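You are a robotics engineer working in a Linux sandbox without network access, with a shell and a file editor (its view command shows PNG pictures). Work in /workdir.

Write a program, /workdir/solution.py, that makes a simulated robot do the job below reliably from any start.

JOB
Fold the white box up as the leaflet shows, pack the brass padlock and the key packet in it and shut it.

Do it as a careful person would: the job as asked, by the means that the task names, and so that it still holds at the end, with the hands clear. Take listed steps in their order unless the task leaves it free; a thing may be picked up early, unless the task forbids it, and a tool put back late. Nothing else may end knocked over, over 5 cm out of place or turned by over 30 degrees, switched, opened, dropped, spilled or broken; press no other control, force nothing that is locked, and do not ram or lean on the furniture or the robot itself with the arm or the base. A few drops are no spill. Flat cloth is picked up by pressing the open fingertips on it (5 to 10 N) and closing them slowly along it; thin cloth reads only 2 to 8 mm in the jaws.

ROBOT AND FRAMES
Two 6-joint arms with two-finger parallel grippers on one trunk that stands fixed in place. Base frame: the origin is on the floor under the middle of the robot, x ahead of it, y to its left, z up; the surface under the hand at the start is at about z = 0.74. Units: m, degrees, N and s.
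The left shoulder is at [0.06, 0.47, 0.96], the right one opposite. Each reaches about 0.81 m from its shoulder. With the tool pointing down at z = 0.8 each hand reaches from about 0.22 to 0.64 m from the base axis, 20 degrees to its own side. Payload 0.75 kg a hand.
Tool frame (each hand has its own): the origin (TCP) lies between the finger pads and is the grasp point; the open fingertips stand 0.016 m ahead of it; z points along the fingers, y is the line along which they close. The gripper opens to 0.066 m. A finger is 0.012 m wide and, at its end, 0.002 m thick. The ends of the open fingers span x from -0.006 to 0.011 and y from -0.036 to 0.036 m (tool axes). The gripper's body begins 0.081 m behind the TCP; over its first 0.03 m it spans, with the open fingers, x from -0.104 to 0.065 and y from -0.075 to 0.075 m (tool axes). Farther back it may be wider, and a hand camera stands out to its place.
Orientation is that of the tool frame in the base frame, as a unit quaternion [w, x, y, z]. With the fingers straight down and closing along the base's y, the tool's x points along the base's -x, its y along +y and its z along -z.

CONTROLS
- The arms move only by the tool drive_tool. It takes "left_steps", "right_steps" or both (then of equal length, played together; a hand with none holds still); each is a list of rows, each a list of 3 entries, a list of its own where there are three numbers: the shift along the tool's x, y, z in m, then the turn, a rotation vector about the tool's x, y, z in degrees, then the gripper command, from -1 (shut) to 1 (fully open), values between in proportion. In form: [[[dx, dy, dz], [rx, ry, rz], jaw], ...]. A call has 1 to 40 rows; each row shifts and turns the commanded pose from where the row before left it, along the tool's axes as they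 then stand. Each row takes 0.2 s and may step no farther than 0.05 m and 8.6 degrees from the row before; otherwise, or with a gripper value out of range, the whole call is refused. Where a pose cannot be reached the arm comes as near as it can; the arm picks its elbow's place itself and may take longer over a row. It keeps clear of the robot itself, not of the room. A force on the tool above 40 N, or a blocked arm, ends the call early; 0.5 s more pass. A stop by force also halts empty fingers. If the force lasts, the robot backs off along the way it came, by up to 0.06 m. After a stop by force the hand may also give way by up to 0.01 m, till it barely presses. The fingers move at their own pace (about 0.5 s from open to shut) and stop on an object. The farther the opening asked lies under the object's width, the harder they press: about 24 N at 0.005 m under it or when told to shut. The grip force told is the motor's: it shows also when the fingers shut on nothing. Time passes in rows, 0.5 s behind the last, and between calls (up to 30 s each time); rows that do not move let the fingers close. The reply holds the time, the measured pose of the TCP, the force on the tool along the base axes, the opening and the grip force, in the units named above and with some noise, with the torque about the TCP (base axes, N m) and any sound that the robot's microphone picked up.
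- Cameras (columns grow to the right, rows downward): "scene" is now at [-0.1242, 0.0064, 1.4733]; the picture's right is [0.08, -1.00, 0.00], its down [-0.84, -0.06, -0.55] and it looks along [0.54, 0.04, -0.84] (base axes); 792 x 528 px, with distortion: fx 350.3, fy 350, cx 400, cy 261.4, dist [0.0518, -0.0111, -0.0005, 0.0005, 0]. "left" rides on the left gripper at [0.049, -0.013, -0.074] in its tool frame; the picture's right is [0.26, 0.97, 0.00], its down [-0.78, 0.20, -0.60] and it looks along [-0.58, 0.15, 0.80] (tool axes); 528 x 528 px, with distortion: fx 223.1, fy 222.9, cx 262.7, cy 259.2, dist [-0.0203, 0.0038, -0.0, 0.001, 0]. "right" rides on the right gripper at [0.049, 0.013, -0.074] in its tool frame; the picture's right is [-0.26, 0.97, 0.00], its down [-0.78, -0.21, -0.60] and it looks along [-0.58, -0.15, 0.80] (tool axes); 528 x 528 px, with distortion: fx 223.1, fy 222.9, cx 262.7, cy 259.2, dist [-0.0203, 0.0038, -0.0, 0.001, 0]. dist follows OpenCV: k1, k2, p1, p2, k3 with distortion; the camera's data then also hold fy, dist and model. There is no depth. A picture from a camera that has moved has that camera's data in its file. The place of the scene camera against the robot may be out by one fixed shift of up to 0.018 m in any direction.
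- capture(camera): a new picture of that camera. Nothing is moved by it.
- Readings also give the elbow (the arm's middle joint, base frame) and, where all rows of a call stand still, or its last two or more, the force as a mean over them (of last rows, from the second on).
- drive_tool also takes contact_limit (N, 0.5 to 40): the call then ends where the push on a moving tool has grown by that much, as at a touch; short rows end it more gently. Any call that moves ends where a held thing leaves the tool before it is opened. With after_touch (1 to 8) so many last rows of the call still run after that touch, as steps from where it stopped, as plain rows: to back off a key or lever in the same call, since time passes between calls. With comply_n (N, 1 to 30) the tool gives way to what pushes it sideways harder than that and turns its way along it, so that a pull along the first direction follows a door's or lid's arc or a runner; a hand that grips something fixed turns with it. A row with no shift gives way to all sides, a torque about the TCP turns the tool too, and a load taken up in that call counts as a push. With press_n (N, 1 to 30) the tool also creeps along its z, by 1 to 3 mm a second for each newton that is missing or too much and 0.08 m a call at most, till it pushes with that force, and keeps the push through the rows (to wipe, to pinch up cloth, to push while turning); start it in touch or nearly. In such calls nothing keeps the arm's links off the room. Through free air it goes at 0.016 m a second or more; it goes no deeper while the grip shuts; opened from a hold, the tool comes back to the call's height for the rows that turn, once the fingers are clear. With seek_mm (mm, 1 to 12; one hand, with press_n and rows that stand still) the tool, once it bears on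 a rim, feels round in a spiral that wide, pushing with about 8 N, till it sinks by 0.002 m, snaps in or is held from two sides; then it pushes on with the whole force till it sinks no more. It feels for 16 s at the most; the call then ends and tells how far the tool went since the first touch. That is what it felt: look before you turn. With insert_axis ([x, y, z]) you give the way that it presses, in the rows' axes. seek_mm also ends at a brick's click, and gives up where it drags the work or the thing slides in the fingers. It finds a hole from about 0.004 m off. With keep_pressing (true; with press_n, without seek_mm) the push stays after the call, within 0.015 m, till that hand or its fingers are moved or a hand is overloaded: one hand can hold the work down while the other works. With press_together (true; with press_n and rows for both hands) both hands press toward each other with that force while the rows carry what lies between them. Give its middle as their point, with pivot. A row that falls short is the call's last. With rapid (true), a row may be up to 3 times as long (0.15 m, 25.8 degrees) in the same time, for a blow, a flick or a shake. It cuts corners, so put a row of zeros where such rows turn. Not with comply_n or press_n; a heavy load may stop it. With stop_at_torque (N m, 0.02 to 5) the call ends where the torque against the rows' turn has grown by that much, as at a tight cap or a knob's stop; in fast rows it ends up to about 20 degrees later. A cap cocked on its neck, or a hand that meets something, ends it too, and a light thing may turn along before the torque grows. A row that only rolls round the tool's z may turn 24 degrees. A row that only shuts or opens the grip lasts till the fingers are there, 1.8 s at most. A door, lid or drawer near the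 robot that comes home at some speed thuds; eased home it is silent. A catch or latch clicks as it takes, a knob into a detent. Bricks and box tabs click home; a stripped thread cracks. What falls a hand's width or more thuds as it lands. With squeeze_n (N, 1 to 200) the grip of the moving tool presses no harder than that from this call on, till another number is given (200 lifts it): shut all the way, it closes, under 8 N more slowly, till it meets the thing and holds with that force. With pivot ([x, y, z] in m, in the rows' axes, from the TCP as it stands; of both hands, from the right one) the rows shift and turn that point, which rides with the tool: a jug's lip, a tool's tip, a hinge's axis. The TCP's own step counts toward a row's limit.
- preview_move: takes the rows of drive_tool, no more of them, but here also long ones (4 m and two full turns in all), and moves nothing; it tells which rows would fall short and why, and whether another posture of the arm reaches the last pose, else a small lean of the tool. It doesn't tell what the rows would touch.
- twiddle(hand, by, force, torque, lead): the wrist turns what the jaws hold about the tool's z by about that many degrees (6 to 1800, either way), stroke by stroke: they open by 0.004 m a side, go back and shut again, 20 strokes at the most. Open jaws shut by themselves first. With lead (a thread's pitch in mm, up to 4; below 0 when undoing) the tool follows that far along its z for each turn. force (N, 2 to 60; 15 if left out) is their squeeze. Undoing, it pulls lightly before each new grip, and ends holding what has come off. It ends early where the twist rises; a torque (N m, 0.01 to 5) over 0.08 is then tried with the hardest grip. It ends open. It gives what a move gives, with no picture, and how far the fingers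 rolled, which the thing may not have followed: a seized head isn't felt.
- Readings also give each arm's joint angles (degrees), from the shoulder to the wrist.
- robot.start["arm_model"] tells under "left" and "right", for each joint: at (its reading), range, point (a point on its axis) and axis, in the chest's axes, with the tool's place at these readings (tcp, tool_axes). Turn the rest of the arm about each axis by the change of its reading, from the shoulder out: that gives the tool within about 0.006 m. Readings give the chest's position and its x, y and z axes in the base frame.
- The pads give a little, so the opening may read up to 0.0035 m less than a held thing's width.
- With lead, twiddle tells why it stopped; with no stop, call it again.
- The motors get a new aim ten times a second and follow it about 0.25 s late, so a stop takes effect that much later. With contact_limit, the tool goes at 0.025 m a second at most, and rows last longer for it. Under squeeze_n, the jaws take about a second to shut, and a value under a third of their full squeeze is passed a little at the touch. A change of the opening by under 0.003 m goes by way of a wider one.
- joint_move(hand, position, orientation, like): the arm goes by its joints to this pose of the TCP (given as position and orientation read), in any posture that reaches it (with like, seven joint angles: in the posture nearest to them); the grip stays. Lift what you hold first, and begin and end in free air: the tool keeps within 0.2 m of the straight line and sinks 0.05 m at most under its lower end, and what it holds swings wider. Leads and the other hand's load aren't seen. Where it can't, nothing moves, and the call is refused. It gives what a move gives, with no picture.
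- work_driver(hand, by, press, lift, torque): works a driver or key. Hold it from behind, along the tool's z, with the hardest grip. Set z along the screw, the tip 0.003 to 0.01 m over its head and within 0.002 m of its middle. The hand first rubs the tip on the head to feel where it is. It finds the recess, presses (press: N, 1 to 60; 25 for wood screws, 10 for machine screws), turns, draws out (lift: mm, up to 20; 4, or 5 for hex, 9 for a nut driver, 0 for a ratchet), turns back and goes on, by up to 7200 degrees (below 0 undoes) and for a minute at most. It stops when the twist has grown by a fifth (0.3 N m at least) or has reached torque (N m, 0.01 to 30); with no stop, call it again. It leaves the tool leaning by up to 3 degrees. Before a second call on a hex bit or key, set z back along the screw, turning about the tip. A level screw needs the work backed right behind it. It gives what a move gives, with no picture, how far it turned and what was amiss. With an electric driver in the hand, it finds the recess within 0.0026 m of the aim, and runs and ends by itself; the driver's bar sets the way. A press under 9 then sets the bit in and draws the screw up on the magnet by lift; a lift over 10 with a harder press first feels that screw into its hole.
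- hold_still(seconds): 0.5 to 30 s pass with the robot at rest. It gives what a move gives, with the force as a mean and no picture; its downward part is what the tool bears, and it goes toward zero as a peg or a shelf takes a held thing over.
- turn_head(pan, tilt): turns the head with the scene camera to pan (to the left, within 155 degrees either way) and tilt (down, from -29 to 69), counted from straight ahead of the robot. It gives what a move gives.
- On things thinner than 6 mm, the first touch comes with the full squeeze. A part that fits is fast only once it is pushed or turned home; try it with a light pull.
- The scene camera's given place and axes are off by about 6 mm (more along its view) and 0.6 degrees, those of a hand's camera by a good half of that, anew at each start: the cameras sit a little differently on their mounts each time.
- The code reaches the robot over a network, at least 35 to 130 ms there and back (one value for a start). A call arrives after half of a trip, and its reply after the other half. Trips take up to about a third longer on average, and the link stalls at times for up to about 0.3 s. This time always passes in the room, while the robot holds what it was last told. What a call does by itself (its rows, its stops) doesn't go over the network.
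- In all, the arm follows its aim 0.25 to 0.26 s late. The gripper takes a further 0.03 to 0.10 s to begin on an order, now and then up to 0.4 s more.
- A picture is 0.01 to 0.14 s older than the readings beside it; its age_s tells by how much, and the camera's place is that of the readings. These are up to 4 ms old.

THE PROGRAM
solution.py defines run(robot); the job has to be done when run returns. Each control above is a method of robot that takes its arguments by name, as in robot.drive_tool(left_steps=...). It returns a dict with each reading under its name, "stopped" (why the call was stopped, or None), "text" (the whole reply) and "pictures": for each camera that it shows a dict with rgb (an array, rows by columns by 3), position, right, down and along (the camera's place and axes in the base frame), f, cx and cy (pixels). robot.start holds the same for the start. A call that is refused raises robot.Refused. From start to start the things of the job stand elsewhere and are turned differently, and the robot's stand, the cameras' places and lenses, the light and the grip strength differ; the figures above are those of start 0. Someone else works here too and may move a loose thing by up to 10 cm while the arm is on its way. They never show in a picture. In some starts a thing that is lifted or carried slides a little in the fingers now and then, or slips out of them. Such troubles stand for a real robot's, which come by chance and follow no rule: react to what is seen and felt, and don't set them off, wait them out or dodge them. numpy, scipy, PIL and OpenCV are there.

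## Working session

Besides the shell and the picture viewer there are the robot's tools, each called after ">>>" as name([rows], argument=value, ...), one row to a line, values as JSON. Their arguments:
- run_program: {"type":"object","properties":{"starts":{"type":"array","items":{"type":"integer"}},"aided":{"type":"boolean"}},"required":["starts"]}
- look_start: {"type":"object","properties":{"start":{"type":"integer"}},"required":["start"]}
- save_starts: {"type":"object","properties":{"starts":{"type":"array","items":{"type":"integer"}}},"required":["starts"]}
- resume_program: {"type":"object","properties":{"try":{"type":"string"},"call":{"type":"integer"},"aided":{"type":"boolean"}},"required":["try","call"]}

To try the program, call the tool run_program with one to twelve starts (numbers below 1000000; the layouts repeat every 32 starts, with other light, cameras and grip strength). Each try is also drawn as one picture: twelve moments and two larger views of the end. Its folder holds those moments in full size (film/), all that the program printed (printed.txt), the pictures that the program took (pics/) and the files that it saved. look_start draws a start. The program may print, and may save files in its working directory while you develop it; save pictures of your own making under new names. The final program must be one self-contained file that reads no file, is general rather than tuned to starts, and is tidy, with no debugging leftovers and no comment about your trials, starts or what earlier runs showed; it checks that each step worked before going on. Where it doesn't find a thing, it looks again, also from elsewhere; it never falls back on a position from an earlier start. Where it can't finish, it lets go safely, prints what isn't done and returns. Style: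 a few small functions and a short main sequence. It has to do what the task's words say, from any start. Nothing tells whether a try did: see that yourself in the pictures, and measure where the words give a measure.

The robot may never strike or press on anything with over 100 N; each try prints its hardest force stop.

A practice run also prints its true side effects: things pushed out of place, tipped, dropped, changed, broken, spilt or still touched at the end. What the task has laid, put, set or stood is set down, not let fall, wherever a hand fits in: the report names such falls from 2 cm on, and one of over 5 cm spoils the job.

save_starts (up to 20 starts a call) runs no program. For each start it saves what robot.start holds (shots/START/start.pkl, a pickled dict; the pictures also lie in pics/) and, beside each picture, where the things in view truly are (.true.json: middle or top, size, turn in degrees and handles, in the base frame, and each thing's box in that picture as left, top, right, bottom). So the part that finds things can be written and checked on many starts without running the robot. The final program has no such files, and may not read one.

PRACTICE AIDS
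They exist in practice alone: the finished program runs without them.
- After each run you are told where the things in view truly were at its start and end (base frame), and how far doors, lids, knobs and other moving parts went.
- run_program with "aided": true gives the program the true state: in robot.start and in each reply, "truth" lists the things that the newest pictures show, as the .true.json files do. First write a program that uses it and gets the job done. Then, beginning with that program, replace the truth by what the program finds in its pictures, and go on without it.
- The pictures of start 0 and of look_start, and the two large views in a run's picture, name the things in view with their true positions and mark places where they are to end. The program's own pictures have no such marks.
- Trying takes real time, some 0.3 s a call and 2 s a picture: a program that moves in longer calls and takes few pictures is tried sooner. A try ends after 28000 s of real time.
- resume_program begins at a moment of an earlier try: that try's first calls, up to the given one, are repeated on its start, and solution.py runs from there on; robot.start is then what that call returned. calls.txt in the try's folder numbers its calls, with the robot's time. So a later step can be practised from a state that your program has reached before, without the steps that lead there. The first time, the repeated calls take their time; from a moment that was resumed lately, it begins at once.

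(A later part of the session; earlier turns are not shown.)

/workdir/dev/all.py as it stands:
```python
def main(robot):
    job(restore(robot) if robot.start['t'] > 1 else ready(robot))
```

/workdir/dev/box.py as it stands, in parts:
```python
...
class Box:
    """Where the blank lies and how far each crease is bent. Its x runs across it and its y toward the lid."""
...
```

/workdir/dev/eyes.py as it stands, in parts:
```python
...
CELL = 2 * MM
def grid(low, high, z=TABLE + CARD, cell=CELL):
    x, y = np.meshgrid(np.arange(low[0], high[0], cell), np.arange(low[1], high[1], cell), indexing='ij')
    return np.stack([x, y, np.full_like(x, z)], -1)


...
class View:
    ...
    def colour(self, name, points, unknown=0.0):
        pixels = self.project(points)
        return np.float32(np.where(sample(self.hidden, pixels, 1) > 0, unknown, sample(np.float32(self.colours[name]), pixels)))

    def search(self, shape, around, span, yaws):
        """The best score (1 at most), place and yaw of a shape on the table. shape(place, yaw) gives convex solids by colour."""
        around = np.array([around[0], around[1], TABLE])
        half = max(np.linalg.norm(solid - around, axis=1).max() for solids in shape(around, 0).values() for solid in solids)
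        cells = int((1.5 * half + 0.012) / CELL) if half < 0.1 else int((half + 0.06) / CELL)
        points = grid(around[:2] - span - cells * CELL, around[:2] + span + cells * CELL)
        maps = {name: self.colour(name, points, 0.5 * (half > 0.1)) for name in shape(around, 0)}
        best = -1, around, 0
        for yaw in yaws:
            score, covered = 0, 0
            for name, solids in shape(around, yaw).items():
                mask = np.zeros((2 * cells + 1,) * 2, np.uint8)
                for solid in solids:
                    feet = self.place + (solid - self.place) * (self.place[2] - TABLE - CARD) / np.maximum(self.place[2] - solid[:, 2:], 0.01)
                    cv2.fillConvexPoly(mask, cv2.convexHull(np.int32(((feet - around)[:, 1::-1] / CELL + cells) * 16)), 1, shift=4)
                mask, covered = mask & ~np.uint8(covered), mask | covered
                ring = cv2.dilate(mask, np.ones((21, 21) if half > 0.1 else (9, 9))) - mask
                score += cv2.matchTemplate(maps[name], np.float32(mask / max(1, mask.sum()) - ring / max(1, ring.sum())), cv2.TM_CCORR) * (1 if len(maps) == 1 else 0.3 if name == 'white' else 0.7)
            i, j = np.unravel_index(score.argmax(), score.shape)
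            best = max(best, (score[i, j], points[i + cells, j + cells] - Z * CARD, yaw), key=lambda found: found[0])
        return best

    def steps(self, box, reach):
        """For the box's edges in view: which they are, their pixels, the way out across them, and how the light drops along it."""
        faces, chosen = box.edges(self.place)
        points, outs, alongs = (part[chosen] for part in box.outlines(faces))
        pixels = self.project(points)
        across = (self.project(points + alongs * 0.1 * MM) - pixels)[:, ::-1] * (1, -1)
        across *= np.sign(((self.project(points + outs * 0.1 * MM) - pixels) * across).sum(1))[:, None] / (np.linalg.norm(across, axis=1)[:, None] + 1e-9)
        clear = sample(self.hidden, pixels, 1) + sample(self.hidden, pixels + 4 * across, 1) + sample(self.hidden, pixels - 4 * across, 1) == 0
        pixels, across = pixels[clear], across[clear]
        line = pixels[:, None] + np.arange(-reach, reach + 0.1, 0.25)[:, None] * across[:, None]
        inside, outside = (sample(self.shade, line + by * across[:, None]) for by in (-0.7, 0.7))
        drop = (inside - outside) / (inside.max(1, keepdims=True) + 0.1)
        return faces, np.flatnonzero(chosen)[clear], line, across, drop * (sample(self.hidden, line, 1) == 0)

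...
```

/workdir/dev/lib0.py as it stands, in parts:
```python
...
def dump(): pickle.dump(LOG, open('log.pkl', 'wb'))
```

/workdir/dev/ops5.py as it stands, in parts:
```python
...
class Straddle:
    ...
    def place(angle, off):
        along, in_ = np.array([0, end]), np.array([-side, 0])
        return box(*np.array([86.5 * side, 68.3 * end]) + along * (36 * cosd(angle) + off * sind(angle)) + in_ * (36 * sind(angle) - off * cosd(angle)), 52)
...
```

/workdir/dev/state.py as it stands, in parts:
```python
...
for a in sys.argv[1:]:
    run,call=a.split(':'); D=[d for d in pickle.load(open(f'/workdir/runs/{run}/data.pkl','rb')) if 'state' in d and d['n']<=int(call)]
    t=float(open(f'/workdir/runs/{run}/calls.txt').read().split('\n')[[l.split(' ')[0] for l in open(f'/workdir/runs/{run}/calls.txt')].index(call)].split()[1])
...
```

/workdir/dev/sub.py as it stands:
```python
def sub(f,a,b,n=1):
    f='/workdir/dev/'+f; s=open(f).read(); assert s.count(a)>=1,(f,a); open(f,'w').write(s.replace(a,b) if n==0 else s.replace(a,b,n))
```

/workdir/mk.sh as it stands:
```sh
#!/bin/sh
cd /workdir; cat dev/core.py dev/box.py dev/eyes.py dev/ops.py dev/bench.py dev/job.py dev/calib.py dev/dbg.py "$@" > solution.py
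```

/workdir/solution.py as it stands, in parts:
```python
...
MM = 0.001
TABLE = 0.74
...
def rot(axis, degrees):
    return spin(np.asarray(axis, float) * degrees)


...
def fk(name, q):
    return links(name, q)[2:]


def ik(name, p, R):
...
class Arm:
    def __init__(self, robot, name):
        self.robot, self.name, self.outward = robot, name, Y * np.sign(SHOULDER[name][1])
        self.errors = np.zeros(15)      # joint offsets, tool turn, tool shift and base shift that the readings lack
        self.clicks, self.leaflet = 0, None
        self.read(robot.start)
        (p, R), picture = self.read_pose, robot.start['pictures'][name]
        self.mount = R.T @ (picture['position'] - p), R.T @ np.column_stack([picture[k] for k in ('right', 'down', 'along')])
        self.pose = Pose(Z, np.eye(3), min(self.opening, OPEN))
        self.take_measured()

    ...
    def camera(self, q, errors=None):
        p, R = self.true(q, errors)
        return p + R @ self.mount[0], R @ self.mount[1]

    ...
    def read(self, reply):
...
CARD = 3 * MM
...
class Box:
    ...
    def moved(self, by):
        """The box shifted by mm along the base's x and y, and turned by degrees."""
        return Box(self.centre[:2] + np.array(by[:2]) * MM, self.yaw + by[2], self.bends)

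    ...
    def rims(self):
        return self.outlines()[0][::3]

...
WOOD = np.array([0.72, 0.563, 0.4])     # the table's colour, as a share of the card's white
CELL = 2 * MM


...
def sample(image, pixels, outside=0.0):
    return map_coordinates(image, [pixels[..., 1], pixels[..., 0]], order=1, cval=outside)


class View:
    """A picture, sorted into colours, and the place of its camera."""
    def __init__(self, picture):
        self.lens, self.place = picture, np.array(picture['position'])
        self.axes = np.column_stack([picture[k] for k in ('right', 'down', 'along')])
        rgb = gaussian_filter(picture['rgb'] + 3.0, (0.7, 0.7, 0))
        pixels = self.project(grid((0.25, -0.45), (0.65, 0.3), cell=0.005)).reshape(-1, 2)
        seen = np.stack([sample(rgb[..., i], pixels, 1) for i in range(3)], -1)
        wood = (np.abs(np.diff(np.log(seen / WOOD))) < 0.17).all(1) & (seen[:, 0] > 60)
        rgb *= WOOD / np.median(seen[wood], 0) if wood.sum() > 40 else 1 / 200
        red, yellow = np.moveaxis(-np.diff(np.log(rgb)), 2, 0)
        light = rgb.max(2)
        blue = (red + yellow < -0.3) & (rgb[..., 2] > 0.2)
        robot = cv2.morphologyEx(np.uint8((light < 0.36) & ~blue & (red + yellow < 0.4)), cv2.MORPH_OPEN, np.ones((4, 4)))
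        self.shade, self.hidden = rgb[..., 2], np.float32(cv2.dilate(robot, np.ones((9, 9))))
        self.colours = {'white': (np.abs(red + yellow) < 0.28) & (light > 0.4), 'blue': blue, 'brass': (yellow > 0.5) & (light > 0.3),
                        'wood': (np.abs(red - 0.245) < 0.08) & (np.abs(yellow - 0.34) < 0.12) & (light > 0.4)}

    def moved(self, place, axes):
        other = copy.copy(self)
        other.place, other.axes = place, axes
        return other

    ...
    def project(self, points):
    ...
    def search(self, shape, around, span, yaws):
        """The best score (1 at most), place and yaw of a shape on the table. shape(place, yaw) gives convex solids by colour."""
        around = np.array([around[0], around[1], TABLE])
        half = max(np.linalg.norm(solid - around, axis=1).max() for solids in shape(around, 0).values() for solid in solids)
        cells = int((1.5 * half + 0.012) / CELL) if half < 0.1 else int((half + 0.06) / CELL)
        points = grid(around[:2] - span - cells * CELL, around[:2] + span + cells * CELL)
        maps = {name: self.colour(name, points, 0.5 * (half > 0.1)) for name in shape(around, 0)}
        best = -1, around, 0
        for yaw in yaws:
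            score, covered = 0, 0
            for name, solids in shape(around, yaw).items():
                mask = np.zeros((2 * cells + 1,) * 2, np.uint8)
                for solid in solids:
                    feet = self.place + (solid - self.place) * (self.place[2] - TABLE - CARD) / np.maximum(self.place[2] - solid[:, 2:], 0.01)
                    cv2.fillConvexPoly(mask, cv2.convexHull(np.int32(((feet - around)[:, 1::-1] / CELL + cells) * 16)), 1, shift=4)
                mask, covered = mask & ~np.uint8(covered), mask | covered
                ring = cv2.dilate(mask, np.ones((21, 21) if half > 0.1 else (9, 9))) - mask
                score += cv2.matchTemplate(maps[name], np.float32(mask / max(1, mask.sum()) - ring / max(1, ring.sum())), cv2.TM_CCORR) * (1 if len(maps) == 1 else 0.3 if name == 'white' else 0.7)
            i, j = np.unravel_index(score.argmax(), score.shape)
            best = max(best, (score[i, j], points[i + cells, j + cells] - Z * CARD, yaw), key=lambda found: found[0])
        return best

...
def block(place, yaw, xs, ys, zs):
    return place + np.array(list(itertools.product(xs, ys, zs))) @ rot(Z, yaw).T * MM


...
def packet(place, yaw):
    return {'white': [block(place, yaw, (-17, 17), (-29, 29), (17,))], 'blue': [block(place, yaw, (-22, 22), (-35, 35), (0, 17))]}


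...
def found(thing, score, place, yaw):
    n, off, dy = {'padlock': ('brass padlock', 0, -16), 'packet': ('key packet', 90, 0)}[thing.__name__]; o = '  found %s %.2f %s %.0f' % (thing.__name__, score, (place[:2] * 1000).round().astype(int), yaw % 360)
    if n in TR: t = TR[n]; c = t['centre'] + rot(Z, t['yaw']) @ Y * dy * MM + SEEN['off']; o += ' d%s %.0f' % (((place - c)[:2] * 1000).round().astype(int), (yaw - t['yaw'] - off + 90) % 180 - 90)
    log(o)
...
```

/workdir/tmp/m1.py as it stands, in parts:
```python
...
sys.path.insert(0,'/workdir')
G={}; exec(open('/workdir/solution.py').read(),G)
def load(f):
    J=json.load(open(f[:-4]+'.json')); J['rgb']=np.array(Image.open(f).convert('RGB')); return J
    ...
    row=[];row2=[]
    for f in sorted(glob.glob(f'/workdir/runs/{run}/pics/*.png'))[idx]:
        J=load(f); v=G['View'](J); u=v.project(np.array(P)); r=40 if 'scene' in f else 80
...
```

View /workdir/tmp/a.png

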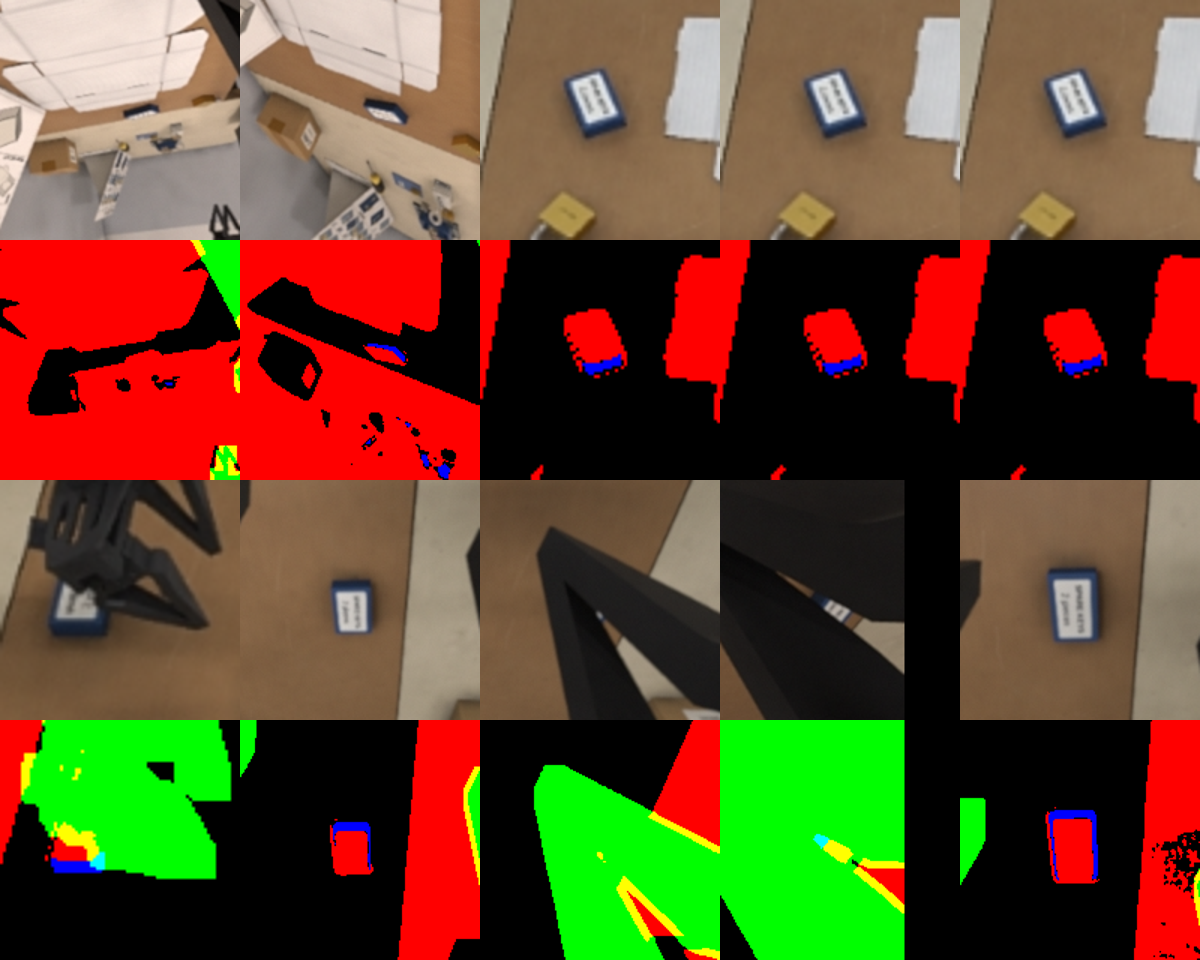

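```bash
cd /workdir && cat > tmp/m2.py <<'E'
# builds tmp/items.pkl: pictures with calibrated camera and true item poses
import sys,json,glob,pickle,os,re,numpy as np
from PIL import Image
G={}; exec(open('/workdir/solution.py').read(),G); globals().update({k:v for k,v in G.items() if not k.startswith('__')})
out=[]
for run in sorted(r for p in sys.argv[1:] for r in glob.glob('/workdir/runs/%s*'%p)):
    D=pickle.load(open(run+'/data.pkl','rb'))
    if not D: continue
    st=D[0]['state']; off=st['off']; n0=D[0]['n']
    for f in sorted(glob.glob(run+'/pics/*.png')):
        n=int(os.path.basename(f)[:3]); cam=os.path.basename(f)[4:-4]
        if n<=n0: continue
        before=[d for d in D if d['n']<=n][-1]; after=([d for d in D if d['n']>=n] or [None])[0]
        J=json.load(open(f[:-4]+'.json'))
        if cam=='scene': pose=st['rest']['head']
        else:
            a=Arm.__new__(Arm); a.name=cam; a.errors,a.mount=st['arms'][cam=='right']
            J0=json.load(open(f'/workdir/shots/{int(run.split("start")[1])%32}/pics/000_{cam}.json')) if False else None
            d=D[1] if len(D)>1 else None
            if d is None: continue
            f1=[g for g in glob.glob(run+'/pics/*_%s.json'%cam) if d['n']-2<=int(os.path.basename(g)[:3])<=d['n']][0]; J1=json.load(open(f1))
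            p,R=fk(cam,d['q'][cam=='right']); m=R.T@(np.array(J1['position'])-p),R.T@np.column_stack([J1[k] for k in('right','down','along')])
            R=np.column_stack([J[k] for k in('right','down','along')])@m[1].T; p=np.array(J['position'])-R@m[0]
            q=ik(cam,p,R)
            if q is None: continue
            pose=a.camera(q)
        T={}
        for name,key,o,dy in (('padlock','brass padlock',0,-16),('packet','key packet',90,0)):
            t=before['truth'].get(key); u=(after or before)['truth'].get(key)
            if t is None or u is None: continue
            cands=[t] if np.linalg.norm(np.subtract(t['centre'],u['centre']))<0.002 and after else [t,u]
            T[name]=[(np.r_[(c['centre']+rot(Z,c['yaw'])@Y*dy*MM+off)[:2],TABLE],c['yaw']+o) for c in cands]
        out.append(dict(f=f,pose=pose,T=T,room={k:v for k,v in st['room'].items() if k!='leaflet'},box=(after or before)['state']['box'],look=any(0<=d['n']-n<=2 for d in D[1:])))
pickle.dump(out,open('/workdir/tmp/items.pkl','wb')); print(len(out),sum(not o['look'] for o in out))
E
python3 tmp/m2.py 076 077 082; python3 - <<'E'
import sys,json,glob,pickle,numpy as np
from PIL import Image
from scipy.ndimage import gaussian_filter
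G={}; exec(open('/workdir/solution.py').read(),G); globals().update({k:v for k,v in G.items() if not k.startswith('__')})
S=pickle.load(open('/workdir/tmp/items.pkl','rb'))
np.set_printoptions(precision=2,linewidth=220)
for key in ('082_start13/pics/326_scene','082_start13/pics/328_left','082_start5/pics/367_scene','082_start5/pics/368_left','082_start18/pics/072_scene'):
    c=[s for s in S if key[:-9] in s['f'] and abs(int(s['f'].split('/')[-1][:3])-int(key.split('/')[-1][:3]))<4 and key[-4:] in s['f']]
    if not c: continue
    s=c[0]; J=json.load(open(s['f'][:-4]+'.json')); J['rgb']=np.array(Image.open(s['f']).convert('RGB')); v=View(J).moved(*s['pose'])
    rgb=gaussian_filter(J['rgb']+3.0,(.7,.7,0)); k=v.shade.mean()/rgb[...,2].mean(); p,y=s['T']['packet'][0]
    u=v.project(np.array([p+rot(Z,y)@[0,t*MM,0.017] for t in range(-56,57,4)]))
    print(s['f'][14:]); 
    for i in (0,2): print((sample(rgb[...,i],u)*k*100).round().astype(int))
E
```

```text
Traceback (most recent call last):
  File "/workdir/tmp/m2.py", line 21, in <module>
    f1=[g for g in glob.glob(run+'/pics/*_%s.json'%cam) if d['n']-2<=int(os.path.basename(g)[:3])<=d['n']][0]; J1=json.load(open(f1))
       ~~~~~~~~~~~~~~~~~~~~~~~~~~~~~~~~~~~~~~~~~~~~~~~~~~~~~~~~~~~~~~~~~~~~~~~~~~~~~~~~~~~~~~~~~~~~~~~~~~~^^^
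IndexError: list index out of range
Traceback (most recent call last):
  File "<stdin>", line 5, in <module>
FileNotFoundError: [Errno 2] No such file or directory: '/workdir/tmp/items.pkl'
```

```bash
cd /workdir && python3 - <<'E'
import pickle
D=pickle.load(open('runs/082_start13/data.pkl','rb')); print([d['n'] for d in D][:8])
E
ls runs/082_start13/pics | grep png | sed -n '20,50p' | tr '\n' ' '; echo; sed -n '100,112p' runs/082_start13/calls.txt | cut -c1-70; ls runs/082_start13/pics | tail -4
```

```text
[60, 94, 101, 122, 131, 152, 164, 176]
059_right.png 063_right.png 066_right.png 069_right.png 072_right.png 074_scene.png 077_scene.png 078_scene.png 079_scene.png 082_left.png 091_scene.png 092_scene.png 094_scene.png 095_scene.png 096_scene.png 099_left.png 108_scene.png 109_scene.png 111_scene.png 112_left.png 113_right.png 119_scene.png 120_left.png 121_right.png 143_scene.png 144_left.png 145_right.png 153_scene.png 154_left.png 155_right.png 176_scene.png 
100 187.9 s capture
101 188.1 s capture
102 195.2 s drive_tool
103 196.0 s joint_move
104 197.4 s drive_tool
105 199.0 s drive_tool
106 201.0 s drive_tool
107 206.4 s drive_tool
108 211.5 s drive_tool
109 215.1 s drive_tool
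110 215.9 s drive_tool
111 216.7 s drive_tool
112 217.5 s drive_tool
374_right.json
374_right.png
378_right.json
378_right.png
```

```bash
cd /workdir && python3 - <<'E'
s=open('tmp/m2.py').read()
s=s.replace("""    for f in sorted(glob.glob(run+'/pics/*.png')):
        n=int(os.path.basename(f)[:3]); cam=""","""    caps=[int(l.split()[0]) for l in open(run+'/calls.txt') if 'capture' in l]; files=[f for f in sorted(glob.glob(run+'/pics/*.png')) if not os.path.basename(f).startswith('000')]
    if len(caps)!=len(files): print(run,len(caps),len(files)); continue
    for n,f in zip(caps,files):
        cam=""")
s=s.replace("""f1=[g for g in glob.glob(run+'/pics/*_%s.json'%cam) if d['n']-2<=int(os.path.basename(g)[:3])<=d['n']][0]""","""f1=[g[:-4]+'.json' for k,g in zip(caps,files) if d['n']-2<=k<=d['n'] and cam in g][0]""")
s=s.replace("dict(f=f,","dict(f=f,n=n,")
open('tmp/m2.py','w').write(s)
E
python3 tmp/m2.py 076 077 082; python3 - <<'E'
import sys,json,glob,pickle,numpy as np
from PIL import Image
from scipy.ndimage import gaussian_filter
G={}; exec(open('/workdir/solution.py').read(),G); globals().update({k:v for k,v in G.items() if not k.startswith('__')})
S=pickle.load(open('/workdir/tmp/items.pkl','rb'))
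np.set_printoptions(precision=2,linewidth=220)
for run,n,cam in (('082_start13',327,'left'),('082_start5',367,'scene'),('082_start5',368,'left'),('082_start13',92,'scene'),('082_start18',128,'scene')):
    s=min([s for s in S if run+'/' in s['f'] and cam in s['f']],key=lambda s:abs(s['n']-n))
    J=json.load(open(s['f'][:-4]+'.json')); J['rgb']=np.array(Image.open(s['f']).convert('RGB')); v=View(J).moved(*s['pose'])
    rgb=gaussian_filter(J['rgb']+3.0,(.7,.7,0)); k=v.shade.mean()/rgb[...,2].mean(); p,y=s['T']['packet'][0]
    u=v.project(np.array([p+rot(Z,y)@[t*MM,0.012,0.017] for t in range(-36,37,3)]))
    print(s['f'][14:]); 
    for i in (0,2): print((sample(rgb[...,i],u)*k*100).round().astype(int))
E
```

```text
1493 374
082_start13/pics/362_left.png
[ 64  62  60  55  45  44  81 107 104  99 104 110 104  85  89 106 106  71  35  31  36  43  50  54  57]
[ 34  33  33  37  46  59  88 105 100  95  99 106 100  82  86 102 103  78  48  33  23  23  26  29  30]
082_start5/pics/403_scene.png
[60 36 20 18 21 23 24 25 24 21 19 18 18 17 16 15 14 13 13 14 15 16 17 19 21]
[49 28 16 16 20 23 24 25 25 22 20 19 18 17 16 15 14 13 12 13 14 15 16 17 18]
082_start5/pics/404_left.png
[ 0  0  0  0  0  0  0  0  0  0  0  0  0  0  0  0  0  0  0  0  0  0 62 63 63]
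[ 0  0  0  0  0  0  0  0  0  0  0  0  0  0  0  0  0  0  0  0  0  0 34 35 35]
082_start13/pics/111_scene.png
[66 67 67 66 66 65 64 64 63 62 62 62 62 61 61 60 60 60 60 60 61 61 61 61 62]
[35 35 35 35 34 34 34 34 33 33 32 32 32 32 32 32 31 31 31 31 32 32 32 32 33]
082_start18/pics/152_scene.png
[77 75 72 63 42 30 30 50 79 77 74 82 89 86 73 70 82 78 51 26 20 22 31 38 41]
[61 59 56 49 33 30 39 57 79 73 69 77 83 81 68 65 78 78 58 40 33 26 23 23 23]
```

```bash
cd /workdir && cp solution.py tmp/sol_old.py && python3 - <<'E'
import sys; sys.path.insert(0,'/workdir/dev')
from sub import sub
sub('box.py',"""'blue': blue, 'brass': (yellow > 0.5) & (light > 0.3),
""","""'brass': (yellow > 0.5) & (light > 0.3),
                        'label': np.clip((rgb[..., 2] - 0.45) / 0.25, 0, 1) * (np.abs(red + yellow) < 0.35),
                        'blue': np.clip((0.7 - rgb[..., 0]) / 0.25, 0, 1) * np.clip((0.3 - red - yellow) / 0.35, 0, 1),
""")
sub('box.py',"* (1 if len(maps) == 1 else 0.3 if name == 'white' else 0.7)","* weights[name]")
sub('box.py',"        best = -1, around, 0\n","        weights, best = {name: WEIGHT[name] / sum(map(WEIGHT.get, maps)) for name in maps}, (-1, around, 0)\n")
sub('box.py',"CELL = 2 * MM\n","WEIGHT = {'white': 3, 'brass': 7, 'label': 5, 'blue': 5}     # how much each colour counts in finding a thing\nCELL = 2 * MM\n")
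sub('box.py',"return {'white': [block(place, yaw, (-17, 17), (-29, 29), (17,))]","return {'label': [block(place, yaw, (-17, 17), (-29, 29), (17,))]")
E
./mk.sh dev/all.py; cat > tmp/m3.py <<'E'
import sys,json,pickle,numpy as np
from PIL import Image
from multiprocessing import Pool
G={}; exec(open(sys.argv[1]).read(),G); globals().update({k:v for k,v in G.items() if not k.startswith('__')})
S=pickle.load(open('/workdir/tmp/items.pkl','rb')); name=sys.argv[2]; thing=G[name]
def one(s):
    if name not in s['T']: return
    J=json.load(open(s['f'][:-4]+'.json')); J['rgb']=np.array(Image.open(s['f']).convert('RGB')); v=View(J).moved(*s['pose']); room=s['room']
    vis=[1-sample(v.hidden,v.project(block(p,y,(-20,0,20),(-30,0,30),(17,))),1).mean() for p,y in s['T'][name]]
    box=Box(*s['box']); inside=[np.linalg.norm((p-box.centre)[:2])<0.06 for p,y in s['T'][name]]
    if s['look']:
        if box.bends['back']<25 or box.bends['lid']>30: return
        sc,p,y=v.search(thing,box.centre,0.055,box.yaw+np.arange(0,360,15)); kind='box'
    else:
        sc,p,y=v.search(thing,(room['near']+0.22,(room['left']+room['right'])/2),np.array([0.26,(room['left']-room['right'])/2+0.03]),range(0,360,10)); kind='all'
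    d=[np.linalg.norm((p-q)[:2])*1000 for q,_ in s['T'][name]]; k=int(np.argmin(d))
    return kind,'scene' in s['f'],round(float(sc),2),round(d[k]),round((y-s['T'][name][k][1]+90)%180-90),round(min(vis) if d[k]>25 else vis[k],1),s['f'][14:].replace('/pics','')
L=[s for i,s in enumerate(S) if s['look'] or i%int(sys.argv[3])==0]
L=[s for s in L if not s['look'] or s['box'][2]['back']>25]
with Pool(2) as P: R=[r for r in P.map(one,L,4) if r]
for kind in('all','box'):
  for sc in(True,False):
    r=[x for x in R if x[0]==kind and x[1]==sc]; hit=[x for x in r if x[3]<=25]; miss=[x for x in r if x[3]>25]
    if hit: print(kind,'scene' if sc else 'hand',len(hit),'hit score',np.percentile([x[2] for x in hit],[0,10,50,100]).round(2).tolist(),'err',np.percentile([x[3] for x in hit],[50,90,100]).tolist(),'yaw',np.percentile([abs(x[4]) for x in hit],[50,90,100]).tolist(),[x[2:] for x in sorted(hit,key=lambda x:x[2])[:2]])
    print('   miss',len(miss),[x[2:] for x in sorted(miss,key=lambda x:-x[2])[:4]], 'visible:',[x[2:] for x in miss if x[5]>0.9 and kind=='all'][:3])
E
export OMP_NUM_THREADS=1; time python3 tmp/m3.py tmp/sol_old.py packet 2;  python3 tmp/m3.py solution.py packet 2
```

```text
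all scene 125 hit score [0.2, 0.42, 0.47, 0.54] err [6.0, 9.0, 12.0] yaw [4.0, 8.0, 11.0] [(0.2, 10, -1, np.float32(0.2), '082_start13/360_scene.png'), (0.21, 2, -11, np.float32(0.2), '082_start5/379_scene.png')]
   miss 11 [(0.51, 250, 63, np.float32(1.0), '082_start3/115_scene.png'), (0.5, 82, 61, np.float32(1.0), '082_start18/095_scene.png'), (0.5, 82, 61, np.float32(1.0), '082_start18/097_scene.png'), (0.47, 94, 41, np.float32(1.0), '077_start11/098_scene.png')] visible: [(0.4, 172, 34, np.float32(1.0), '076_start10/123_scene.png'), (0.4, 172, 34, np.float32(1.0), '076_start10/125_scene.png'), (0.32, 174, 34, np.float32(1.0), '077_start10/123_scene.png')]
all hand 9 hit score [0.33, 0.34, 0.38, 0.48] err [17.0, 25.0, 25.0] yaw [1.0, 2.6000000000000005, 5.0] [(0.33, 17, 1, np.float32(0.7), '077_start17/113_left.png'), (0.34, 15, 1, np.float32(0.7), '077_start17/139_left.png')]
   miss 42 [(0.51, 244, 63, np.float32(0.0), '082_start3/119_right.png'), (0.46, 172, 34, np.float32(0.0), '077_start10/121_left.png'), (0.4, 71, 41, np.float32(0.4), '077_start11/102_left.png'), (0.4, 32, -3, np.float32(0.9), '077_start4/118_left.png')] visible: [(0.36, 36, 40, np.float32(1.0), '076_start28/092_left.png'), (0.32, 47, 0, np.float32(1.0), '076_start28/119_left.png'), (0.33, 30, -23, np.float32(1.0), '077_start4/083_left.png')]
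box scene 4 hit score [0.43, 0.43, 0.45, 0.48] err [1.5, 4.1000000000000005, 5.0] yaw [1.0, 1.7000000000000002, 2.0] [(0.43, 5, -2, np.float32(1.0), '077_start11/379_scene.png'), (0.43, 2, -1, np.float32(1.0), '082_start18/394_scene.png')]
   miss 10 [(0.12, 228, 90, np.float32(0.2), '082_start13/357_scene.png'), (0.11, 163, 89, np.float32(0.2), '082_start5/376_scene.png'), (0.1, 196, -89, np.float32(0.6), '082_start18/369_scene.png'), (0.09, 197, 75, np.float32(1.0), '082_start14/360_scene.png')] visible: []
box hand 4 hit score [0.41, 0.43, 0.5, 0.54] err [4.0, 4.7, 5.0] yaw [1.0, 1.7000000000000002, 2.0] [(0.41, 2, -1, np.float32(0.8), '082_start18/395_left.png'), (0.48, 5, 0, np.float32(0.8), '082_start14/374_left.png')]
   miss 24 [(0.14, 275, -90, np.float32(1.0), '082_start14/349_right.png'), (0.14, 277, -90, np.float32(1.0), '082_start14/362_right.png'), (0.14, 52, 0, np.float32(1.0), '082_start14/375_right.png'), (0.14, 292, -76, np.float32(1.0), '082_start5/365_right.png')] visible: []
all scene 125 hit score [0.2, 0.42, 0.47, 0.54] err [6.0, 9.0, 12.0] yaw [4.0, 8.0, 11.0] [(0.2, 10, -1, np.float32(0.2), '082_start13/360_scene.png'), (0.21, 2, -11, np.float32(0.2), '082_start5/379_scene.png')]
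   miss 11 [(0.51, 250, 63, np.float32(1.0), '082_start3/115_scene.png'), (0.5, 82, 61, np.float32(1.0), '082_start18/095_scene.png'), (0.5, 82, 61, np.float32(1.0), '082_start18/097_scene.png'), (0.47, 94, 41, np.float32(1.0), '077_start11/098_scene.png')] visible: [(0.4, 172, 34, np.float32(1.0), '076_start10/123_scene.png'), (0.4, 172, 34, np.float32(1.0), '076_start10/125_scene.png'), (0.32, 174, 34, np.float32(1.0), '077_start10/123_scene.png')]
all hand 9 hit score [0.33, 0.34, 0.38, 0.48] err [17.0, 25.0, 25.0] yaw [1.0, 2.6000000000000005, 5.0] [(0.33, 17, 1, np.float32(0.7), '077_start17/113_left.png'), (0.34, 15, 1, np.float32(0.7), '077_start17/139_left.png')]
   miss 42 [(0.51, 244, 63, np.float32(0.0), '082_start3/119_right.png'), (0.46, 172, 34, np.float32(0.0), '077_start10/121_left.png'), (0.4, 71, 41, np.float32(0.4), '077_start11/102_left.png'), (0.4, 32, -3, np.float32(0.9), '077_start4/118_left.png')] visible: [(0.36, 36, 40, np.float32(1.0), '076_start28/092_left.png'), (0.32, 47, 0, np.float32(1.0), '076_start28/119_left.png'), (0.33, 30, -23, np.float32(1.0), '077_start4/083_left.png')]
box scene 4 hit score [0.43, 0.43, 0.45, 0.48] err [1.5, 4.1000000000000005, 5.0] yaw [1.0, 1.7000000000000002, 2.0] [(0.43, 5, -2, np.float32(1.0), '077_start11/379_scene.png'), (0.43, 2, -1, np.float32(1.0), '082_start18/394_scene.png')]
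   miss 10 [(0.12, 228, 90, np.float32(0.2), '082_start13/357_scene.png'), (0.11, 163, 89, np.float32(0.2), '082_start5/376_scene.png'), (0.1, 196, -89, np.float32(0.6), '082_start18/369_scene.png'), (0.09, 197, 75, np.float32(1.0), '082_start14/360_scene.png')] visible: []
box hand 4 hit score [0.41, 0.43, 0.5, 0.54] err [4.0, 4.7, 5.0] yaw [1.0, 1.7000000000000002, 2.0] [(0.41, 2, -1, np.float32(0.8), '082_start18/395_left.png'), (0.48, 5, 0, np.float32(0.8), '082_start14/374_left.png')]
   miss 24 [(0.14, 275, -90, np.float32(1.0), '082_start14/349_right.png'), (0.14, 277, -90, np.float32(1.0), '082_start14/362_right.png'), (0.14, 52, 0, np.float32(1.0), '082_start14/375_right.png'), (0.14, 292, -76, np.float32(1.0), '082_start5/365_right.png')] visible: []Traceback (most recent call last):
  File "<stdin>", line 3, in <module>
  File "/workdir/dev/sub.py", line 2, in sub
    f='/workdir/dev/'+f; s=open(f).read(); assert s.count(a)>=1,(f,a); open(f,'w').write(s.replace(a,b) if n==0 else s.replace(a,b,n))
                                                  ^^^^^^^^^^^^^
AssertionError: ('/workdir/dev/box.py', "'blue': blue, 'brass': (yellow > 0.5) & (light > 0.3),\n")

real	1m3.500s
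user	2m0.745s
sys	0m3.235s
```

```bash
cd /workdir && python3 - <<'E'
import sys; sys.path.insert(0,'/workdir/dev')
from sub import sub
sub('eyes.py',"""'blue': blue, 'brass': (yellow > 0.5) & (light > 0.3),
""","""'brass': (yellow > 0.5) & (light > 0.3),
                        'label': np.clip((rgb[..., 2] - 0.45) / 0.25, 0, 1) * (np.abs(red + yellow) < 0.35),
                        'blue': np.clip((0.7 - rgb[..., 0]) / 0.25, 0, 1) * np.clip((0.3 - red - yellow) / 0.35, 0, 1),
""")
sub('eyes.py',"CELL = 2 * MM\n","WEIGHT = {'white': 3, 'brass': 7, 'label': 5, 'blue': 5}     # how much each colour counts in finding a thing\nCELL = 2 * MM\n")
sub('eyes.py',"return {'white': [block(place, yaw, (-17, 17), (-29, 29), (17,))]","return {'label': [block(place, yaw, (-17, 17), (-29, 29), (17,))]")
s=open('dev/eyes.py').read()
a=s.index("        cells = int((1.5 * half + 0.012)"); b=s.index("    def steps(self, box, reach):")
new='''        cells, level, rim, unknown = (int((half + 0.06) / CELL), CARD, 21, 0.5) if half > 0.1 else (int((1.5 * half + 0.012) / CELL), 17 * MM, 9, 0)
        points = grid(around[:2] - span - cells * CELL, around[:2] + span + cells * CELL, TABLE + level)
        maps = {name: self.colour(name, points, unknown) * WEIGHT[name] for name in shape(around, 0)}
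        best = -1, around, 0
        for yaw in yaws:
            score, covered = 0, 0
            for name, solids in shape(around, yaw).items():
                mask = np.zeros((2 * cells + 1,) * 2, np.uint8)
                for solid in solids:
                    feet = self.place + (solid - self.place) * (self.place[2] - TABLE - level) / np.maximum(self.place[2] - solid[:, 2:], 0.01)
                    cv2.fillConvexPoly(mask, cv2.convexHull(np.int32(((feet - around)[:, 1::-1] / CELL + cells) * 16)), 1, shift=4)
                mask, covered = mask & ~np.uint8(covered), mask | covered
                ring = cv2.dilate(mask, np.ones((rim, rim))) - mask
                score += cv2.matchTemplate(maps[name], np.float32(mask / max(1, mask.sum()) - ring / max(1, ring.sum())), cv2.TM_CCORR)
            i, j = np.unravel_index(score.argmax(), score.shape)
            best = max(best, (score[i, j] / sum(map(WEIGHT.get, maps)), points[i + cells, j + cells] - Z * level, yaw), key=lambda found: found[0])
        return best

'''
open('dev/eyes.py','w').write(s[:a]+new+s[b:])
s=open('tmp/m3.py').read()
s=s.replace("range(0,360,10)); kind='all'","range(0,360,10)); kind='all'\n        sc,p,y=v.search(thing,p,0.03,y+np.arange(-12,13,3))")
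s=s.replace("round(min(vis) if d[k]>25 else vis[k],1)","round(float(min(vis) if d[k]>25 else vis[k]),1)")
s=s.replace("miss=[x for x in r if x[3]>25]","miss=[x for x in r if x[3]>25 and not any(k in x[-1] for k in ('start3/','start10/','start18/09','start11/09','start11/10','start17/1'))]")
open('tmp/m3.py','w').write(s)
E
./mk.sh dev/all.py; export OMP_NUM_THREADS=1; python3 tmp/m3.py solution.py packet 2;  python3 tmp/m3.py solution.py padlock 2
```

```text
all scene 123 hit score [0.47, 0.73, 0.78, 0.83] err [2.0, 4.0, 6.0] yaw [1.0, 3.0, 4.0] [(0.47, 3, -2, 0.6, '082_start18/372_scene.png'), (0.55, 1, 1, 0.7, '077_start11/367_scene.png')]
   miss 6 [(0.78, 60, -5, 1.0, '077_start28/104_scene.png'), (0.78, 60, -5, 1.0, '077_start28/106_scene.png'), (0.75, 77, -19, 1.0, '082_start2/171_scene.png'), (0.74, 74, -22, 1.0, '082_start2/183_scene.png')] visible: [(0.78, 60, -5, 1.0, '077_start28/104_scene.png'), (0.78, 60, -5, 1.0, '077_start28/106_scene.png'), (0.75, 77, -19, 1.0, '082_start2/171_scene.png')]
all hand 29 hit score [0.49, 0.62, 0.79, 0.87] err [3.0, 5.0, 6.0] yaw [2.0, 3.0, 6.0] [(0.49, 5, 1, 1.0, '077_start11/384_left.png'), (0.57, 4, 2, 0.7, '077_start17/113_left.png')]
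   miss 13 [(0.36, 147, 12, 0.0, '076_start28/075_left.png'), (0.36, 511, 89, 0.0, '082_start13/364_left.png'), (0.35, 288, 62, 0.0, '082_start13/378_right.png'), (0.35, 549, -2, 0.0, '082_start5/389_right.png')] visible: []
box scene 4 hit score [0.53, 0.53, 0.53, 0.54] err [3.0, 3.7, 4.0] yaw [1.0, 1.7000000000000002, 2.0] [(0.53, 3, -2, 1.0, '077_start11/379_scene.png'), (0.53, 4, -1, 1.0, '082_start18/394_scene.png')]
   miss 10 [(0.24, 150, 89, 0.2, '082_start5/376_scene.png'), (0.22, 185, -89, 0.6, '082_start18/369_scene.png'), (0.2, 158, 1, 0.7, '077_start11/363_scene.png'), (0.2, 230, 90, 0.2, '082_start13/357_scene.png')] visible: []
box hand 4 hit score [0.46, 0.47, 0.53, 0.58] err [2.5, 3.0, 3.0] yaw [1.0, 1.7000000000000002, 2.0] [(0.46, 1, -1, 0.8, '082_start18/395_left.png'), (0.49, 3, 0, 0.8, '082_start14/374_left.png')]
   miss 24 [(0.27, 244, 1, 0.0, '082_start18/357_left.png'), (0.27, 262, -89, 0.0, '082_start18/370_left.png'), (0.26, 202, 1, 0.0, '077_start11/351_left.png'), (0.25, 220, -89, 0.0, '077_start11/364_left.png')] visible: []
all scene 119 hit score [0.49, 0.65, 0.72, 0.76] err [2.0, 5.0, 20.0] yaw [1.0, 7.0, 62.0] [(0.49, 12, -62, 0.6, '082_start14/350_scene.png'), (0.52, 6, 1, 1.0, '077_start11/367_scene.png')]
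   miss 10 [(0.73, 67, 57, 1.0, '077_start17/079_scene.png'), (0.73, 67, 63, 1.0, '077_start17/081_scene.png'), (0.73, 76, -35, 1.0, '077_start19/101_scene.png'), (0.73, 76, -39, 1.0, '077_start19/103_scene.png')] visible: [(0.73, 67, 57, 1.0, '077_start17/079_scene.png'), (0.73, 67, 63, 1.0, '077_start17/081_scene.png'), (0.73, 76, -35, 1.0, '077_start19/101_scene.png')]
all hand 27 hit score [0.22, 0.41, 0.6, 0.78] err [4.0, 6.800000000000004, 23.0] yaw [19.0, 85.80000000000001, 89.0] [(0.22, 3, 88, 0.2, '082_start18/382_right.png'), (0.23, 23, 87, 0.3, '076_start28/092_left.png')]
   miss 14 [(0.71, 78, -40, 0.0, '077_start19/122_left.png'), (0.25, 32, -84, 0.1, '077_start11/384_left.png'), (0.22, 451, 23, 0.0, '077_start4/118_left.png'), (0.2, 106, -1, 0.0, '076_start28/119_left.png')] visible: []
box scene 9 hit score [0.52, 0.53, 0.55, 0.57] err [5.0, 5.2, 6.0] yaw [2.0, 2.2, 3.0] [(0.52, 6, 2, 1.0, '077_start11/363_scene.png'), (0.53, 5, -3, 1.0, '082_start13/357_scene.png')]
   miss 5 [(0.13, 248, 2, 0.6, '082_start14/347_scene.png'), (0.13, 172, -1, 1.0, '082_start18/356_scene.png'), (0.12, 142, -16, 1.0, '077_start11/350_scene.png'), (0.12, 227, -12, 1.0, '082_start13/344_scene.png')] visible: []
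box hand 9 hit score [0.63, 0.63, 0.68, 0.69] err [3.0, 4.2, 5.0] yaw [2.0, 2.2, 3.0] [(0.63, 1, -2, 1.0, '082_start5/377_left.png'), (0.63, 1, -2, 1.0, '082_start5/404_left.png')]
   miss 19 [(0.16, 78, 2, 1.0, '082_start14/362_right.png'), (0.16, 84, -1, 1.0, '082_start18/396_right.png'), (0.16, 76, -2, 1.0, '082_start5/378_right.png'), (0.16, 73, -1, 1.0, '082_start5/405_right.png')] visible: []
```

```bash
cd /workdir && cat > tmp/m4.py <<'E'
import sys,json,pickle,numpy as np
from PIL import Image
G={}; exec(open('/workdir/solution.py').read(),G); globals().update({k:v for k,v in G.items() if not k.startswith('__')})
S=pickle.load(open('/workdir/tmp/items.pkl','rb'))
for name in ('padlock','packet'):
  R=[]
  for s in S:
    if s['look'] or 'scene' in s['f'] or name not in s['T']: continue
    p,y=s['T'][name][0]; c,A=s['pose']
    if np.linalg.norm((c-p)[:2])>0.13 or c[2]>0.95: continue
    J=json.load(open(s['f'][:-4]+'.json')); J['rgb']=np.array(Image.open(s['f']).convert('RGB')); v=View(J).moved(*s['pose'])
    tip=c+A@np.array([0,0.05,0.17])
    a=v.search(G[name],p,0.025,y+np.r_[-15:16:3]); b=v.search(G[name],p,0.025,y+np.r_[75:106:3,165:196:3,255:286:3])
    if a[0]>0.3: R.append('%.2f/%.2f:%d,%d'%(a[0],b[0],np.linalg.norm(a[1]-p)*1000,a[2]-y))
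  print(name,' '.join(R))
E
OMP_NUM_THREADS=1 python3 tmp/m4.py; python3 - <<'E'
import pickle,numpy as np
G={}; exec(open('/workdir/solution.py').read(),G)
R=pickle.load(open('/workdir/tmp/rooms.pkl','rb'))
o=[]
for S in range(32):
    b=G['Box'](*R[S]['box']); r=R[S]['room']; s=-np.sign(b.y[1]); ext=(b.rims()[:,1]*s).max()
    o.append('%d:%.0f/%.0f'%(S,ext*1000,(r['left'] if s>0 else 0.95-r['left'])*1000))
print(' '.join(o))
E
```

```text
padlock 0.77/0.70:5,0 0.79/0.66:3,0 0.76/0.67:1,0 0.77/0.65:3,0 0.75/0.65:3,3 0.74/0.65:11,9 0.77/0.70:4,0 0.76/0.66:1,0 0.79/0.65:4,0 0.52/0.50:3,0 0.78/0.66:3,0 0.76/0.66:1,0 0.78/0.66:4,0 0.80/0.67:5,3 0.75/0.62:1,-3 0.79/0.68:3,0 0.74/0.63:3,0 0.79/0.67:1,0 0.65/0.58:1,0 0.67/0.65:1,-3 0.76/0.64:1,0 0.74/0.63:5,0 0.75/0.65:3,-3 0.79/0.63:1,0 0.73/0.64:4,0
packet 0.80/0.80:5,0 0.82/0.82:1,0 0.78/0.78:1,6 0.84/0.84:1,0 0.82/0.82:3,0 0.80/0.80:5,0 0.80/0.80:3,0 0.65/0.65:3,0 0.86/0.86:4,0 0.36/0.36:33,15 0.78/0.78:3,0 0.85/0.85:1,0 0.80/0.80:1,6 0.85/0.85:1,0 0.80/0.80:1,0 0.69/0.69:5,0 0.80/0.80:3,0 0.85/0.85:4,0 0.76/0.76:3,3 0.85/0.85:4,0 0.81/0.81:1,0 0.66/0.66:5,6 0.63/0.63:1,3 0.84/0.84:1,0
0:118/395 1:125/345 2:67/245 3:370/655 4:74/295 5:136/245 6:-37/295 7:141/395 8:217/395 9:-23/245 10:322/655 11:-20/245 12:78/295 13:102/345 14:47/295 15:143/395 16:135/395 17:5/345 18:118/295 19:40/295 20:219/445 21:86/345 22:124/345 23:142/395 24:28/245 25:37/295 26:109/345 27:156/295 28:94/295 29:159/395 30:-3/245 31:200/295
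```

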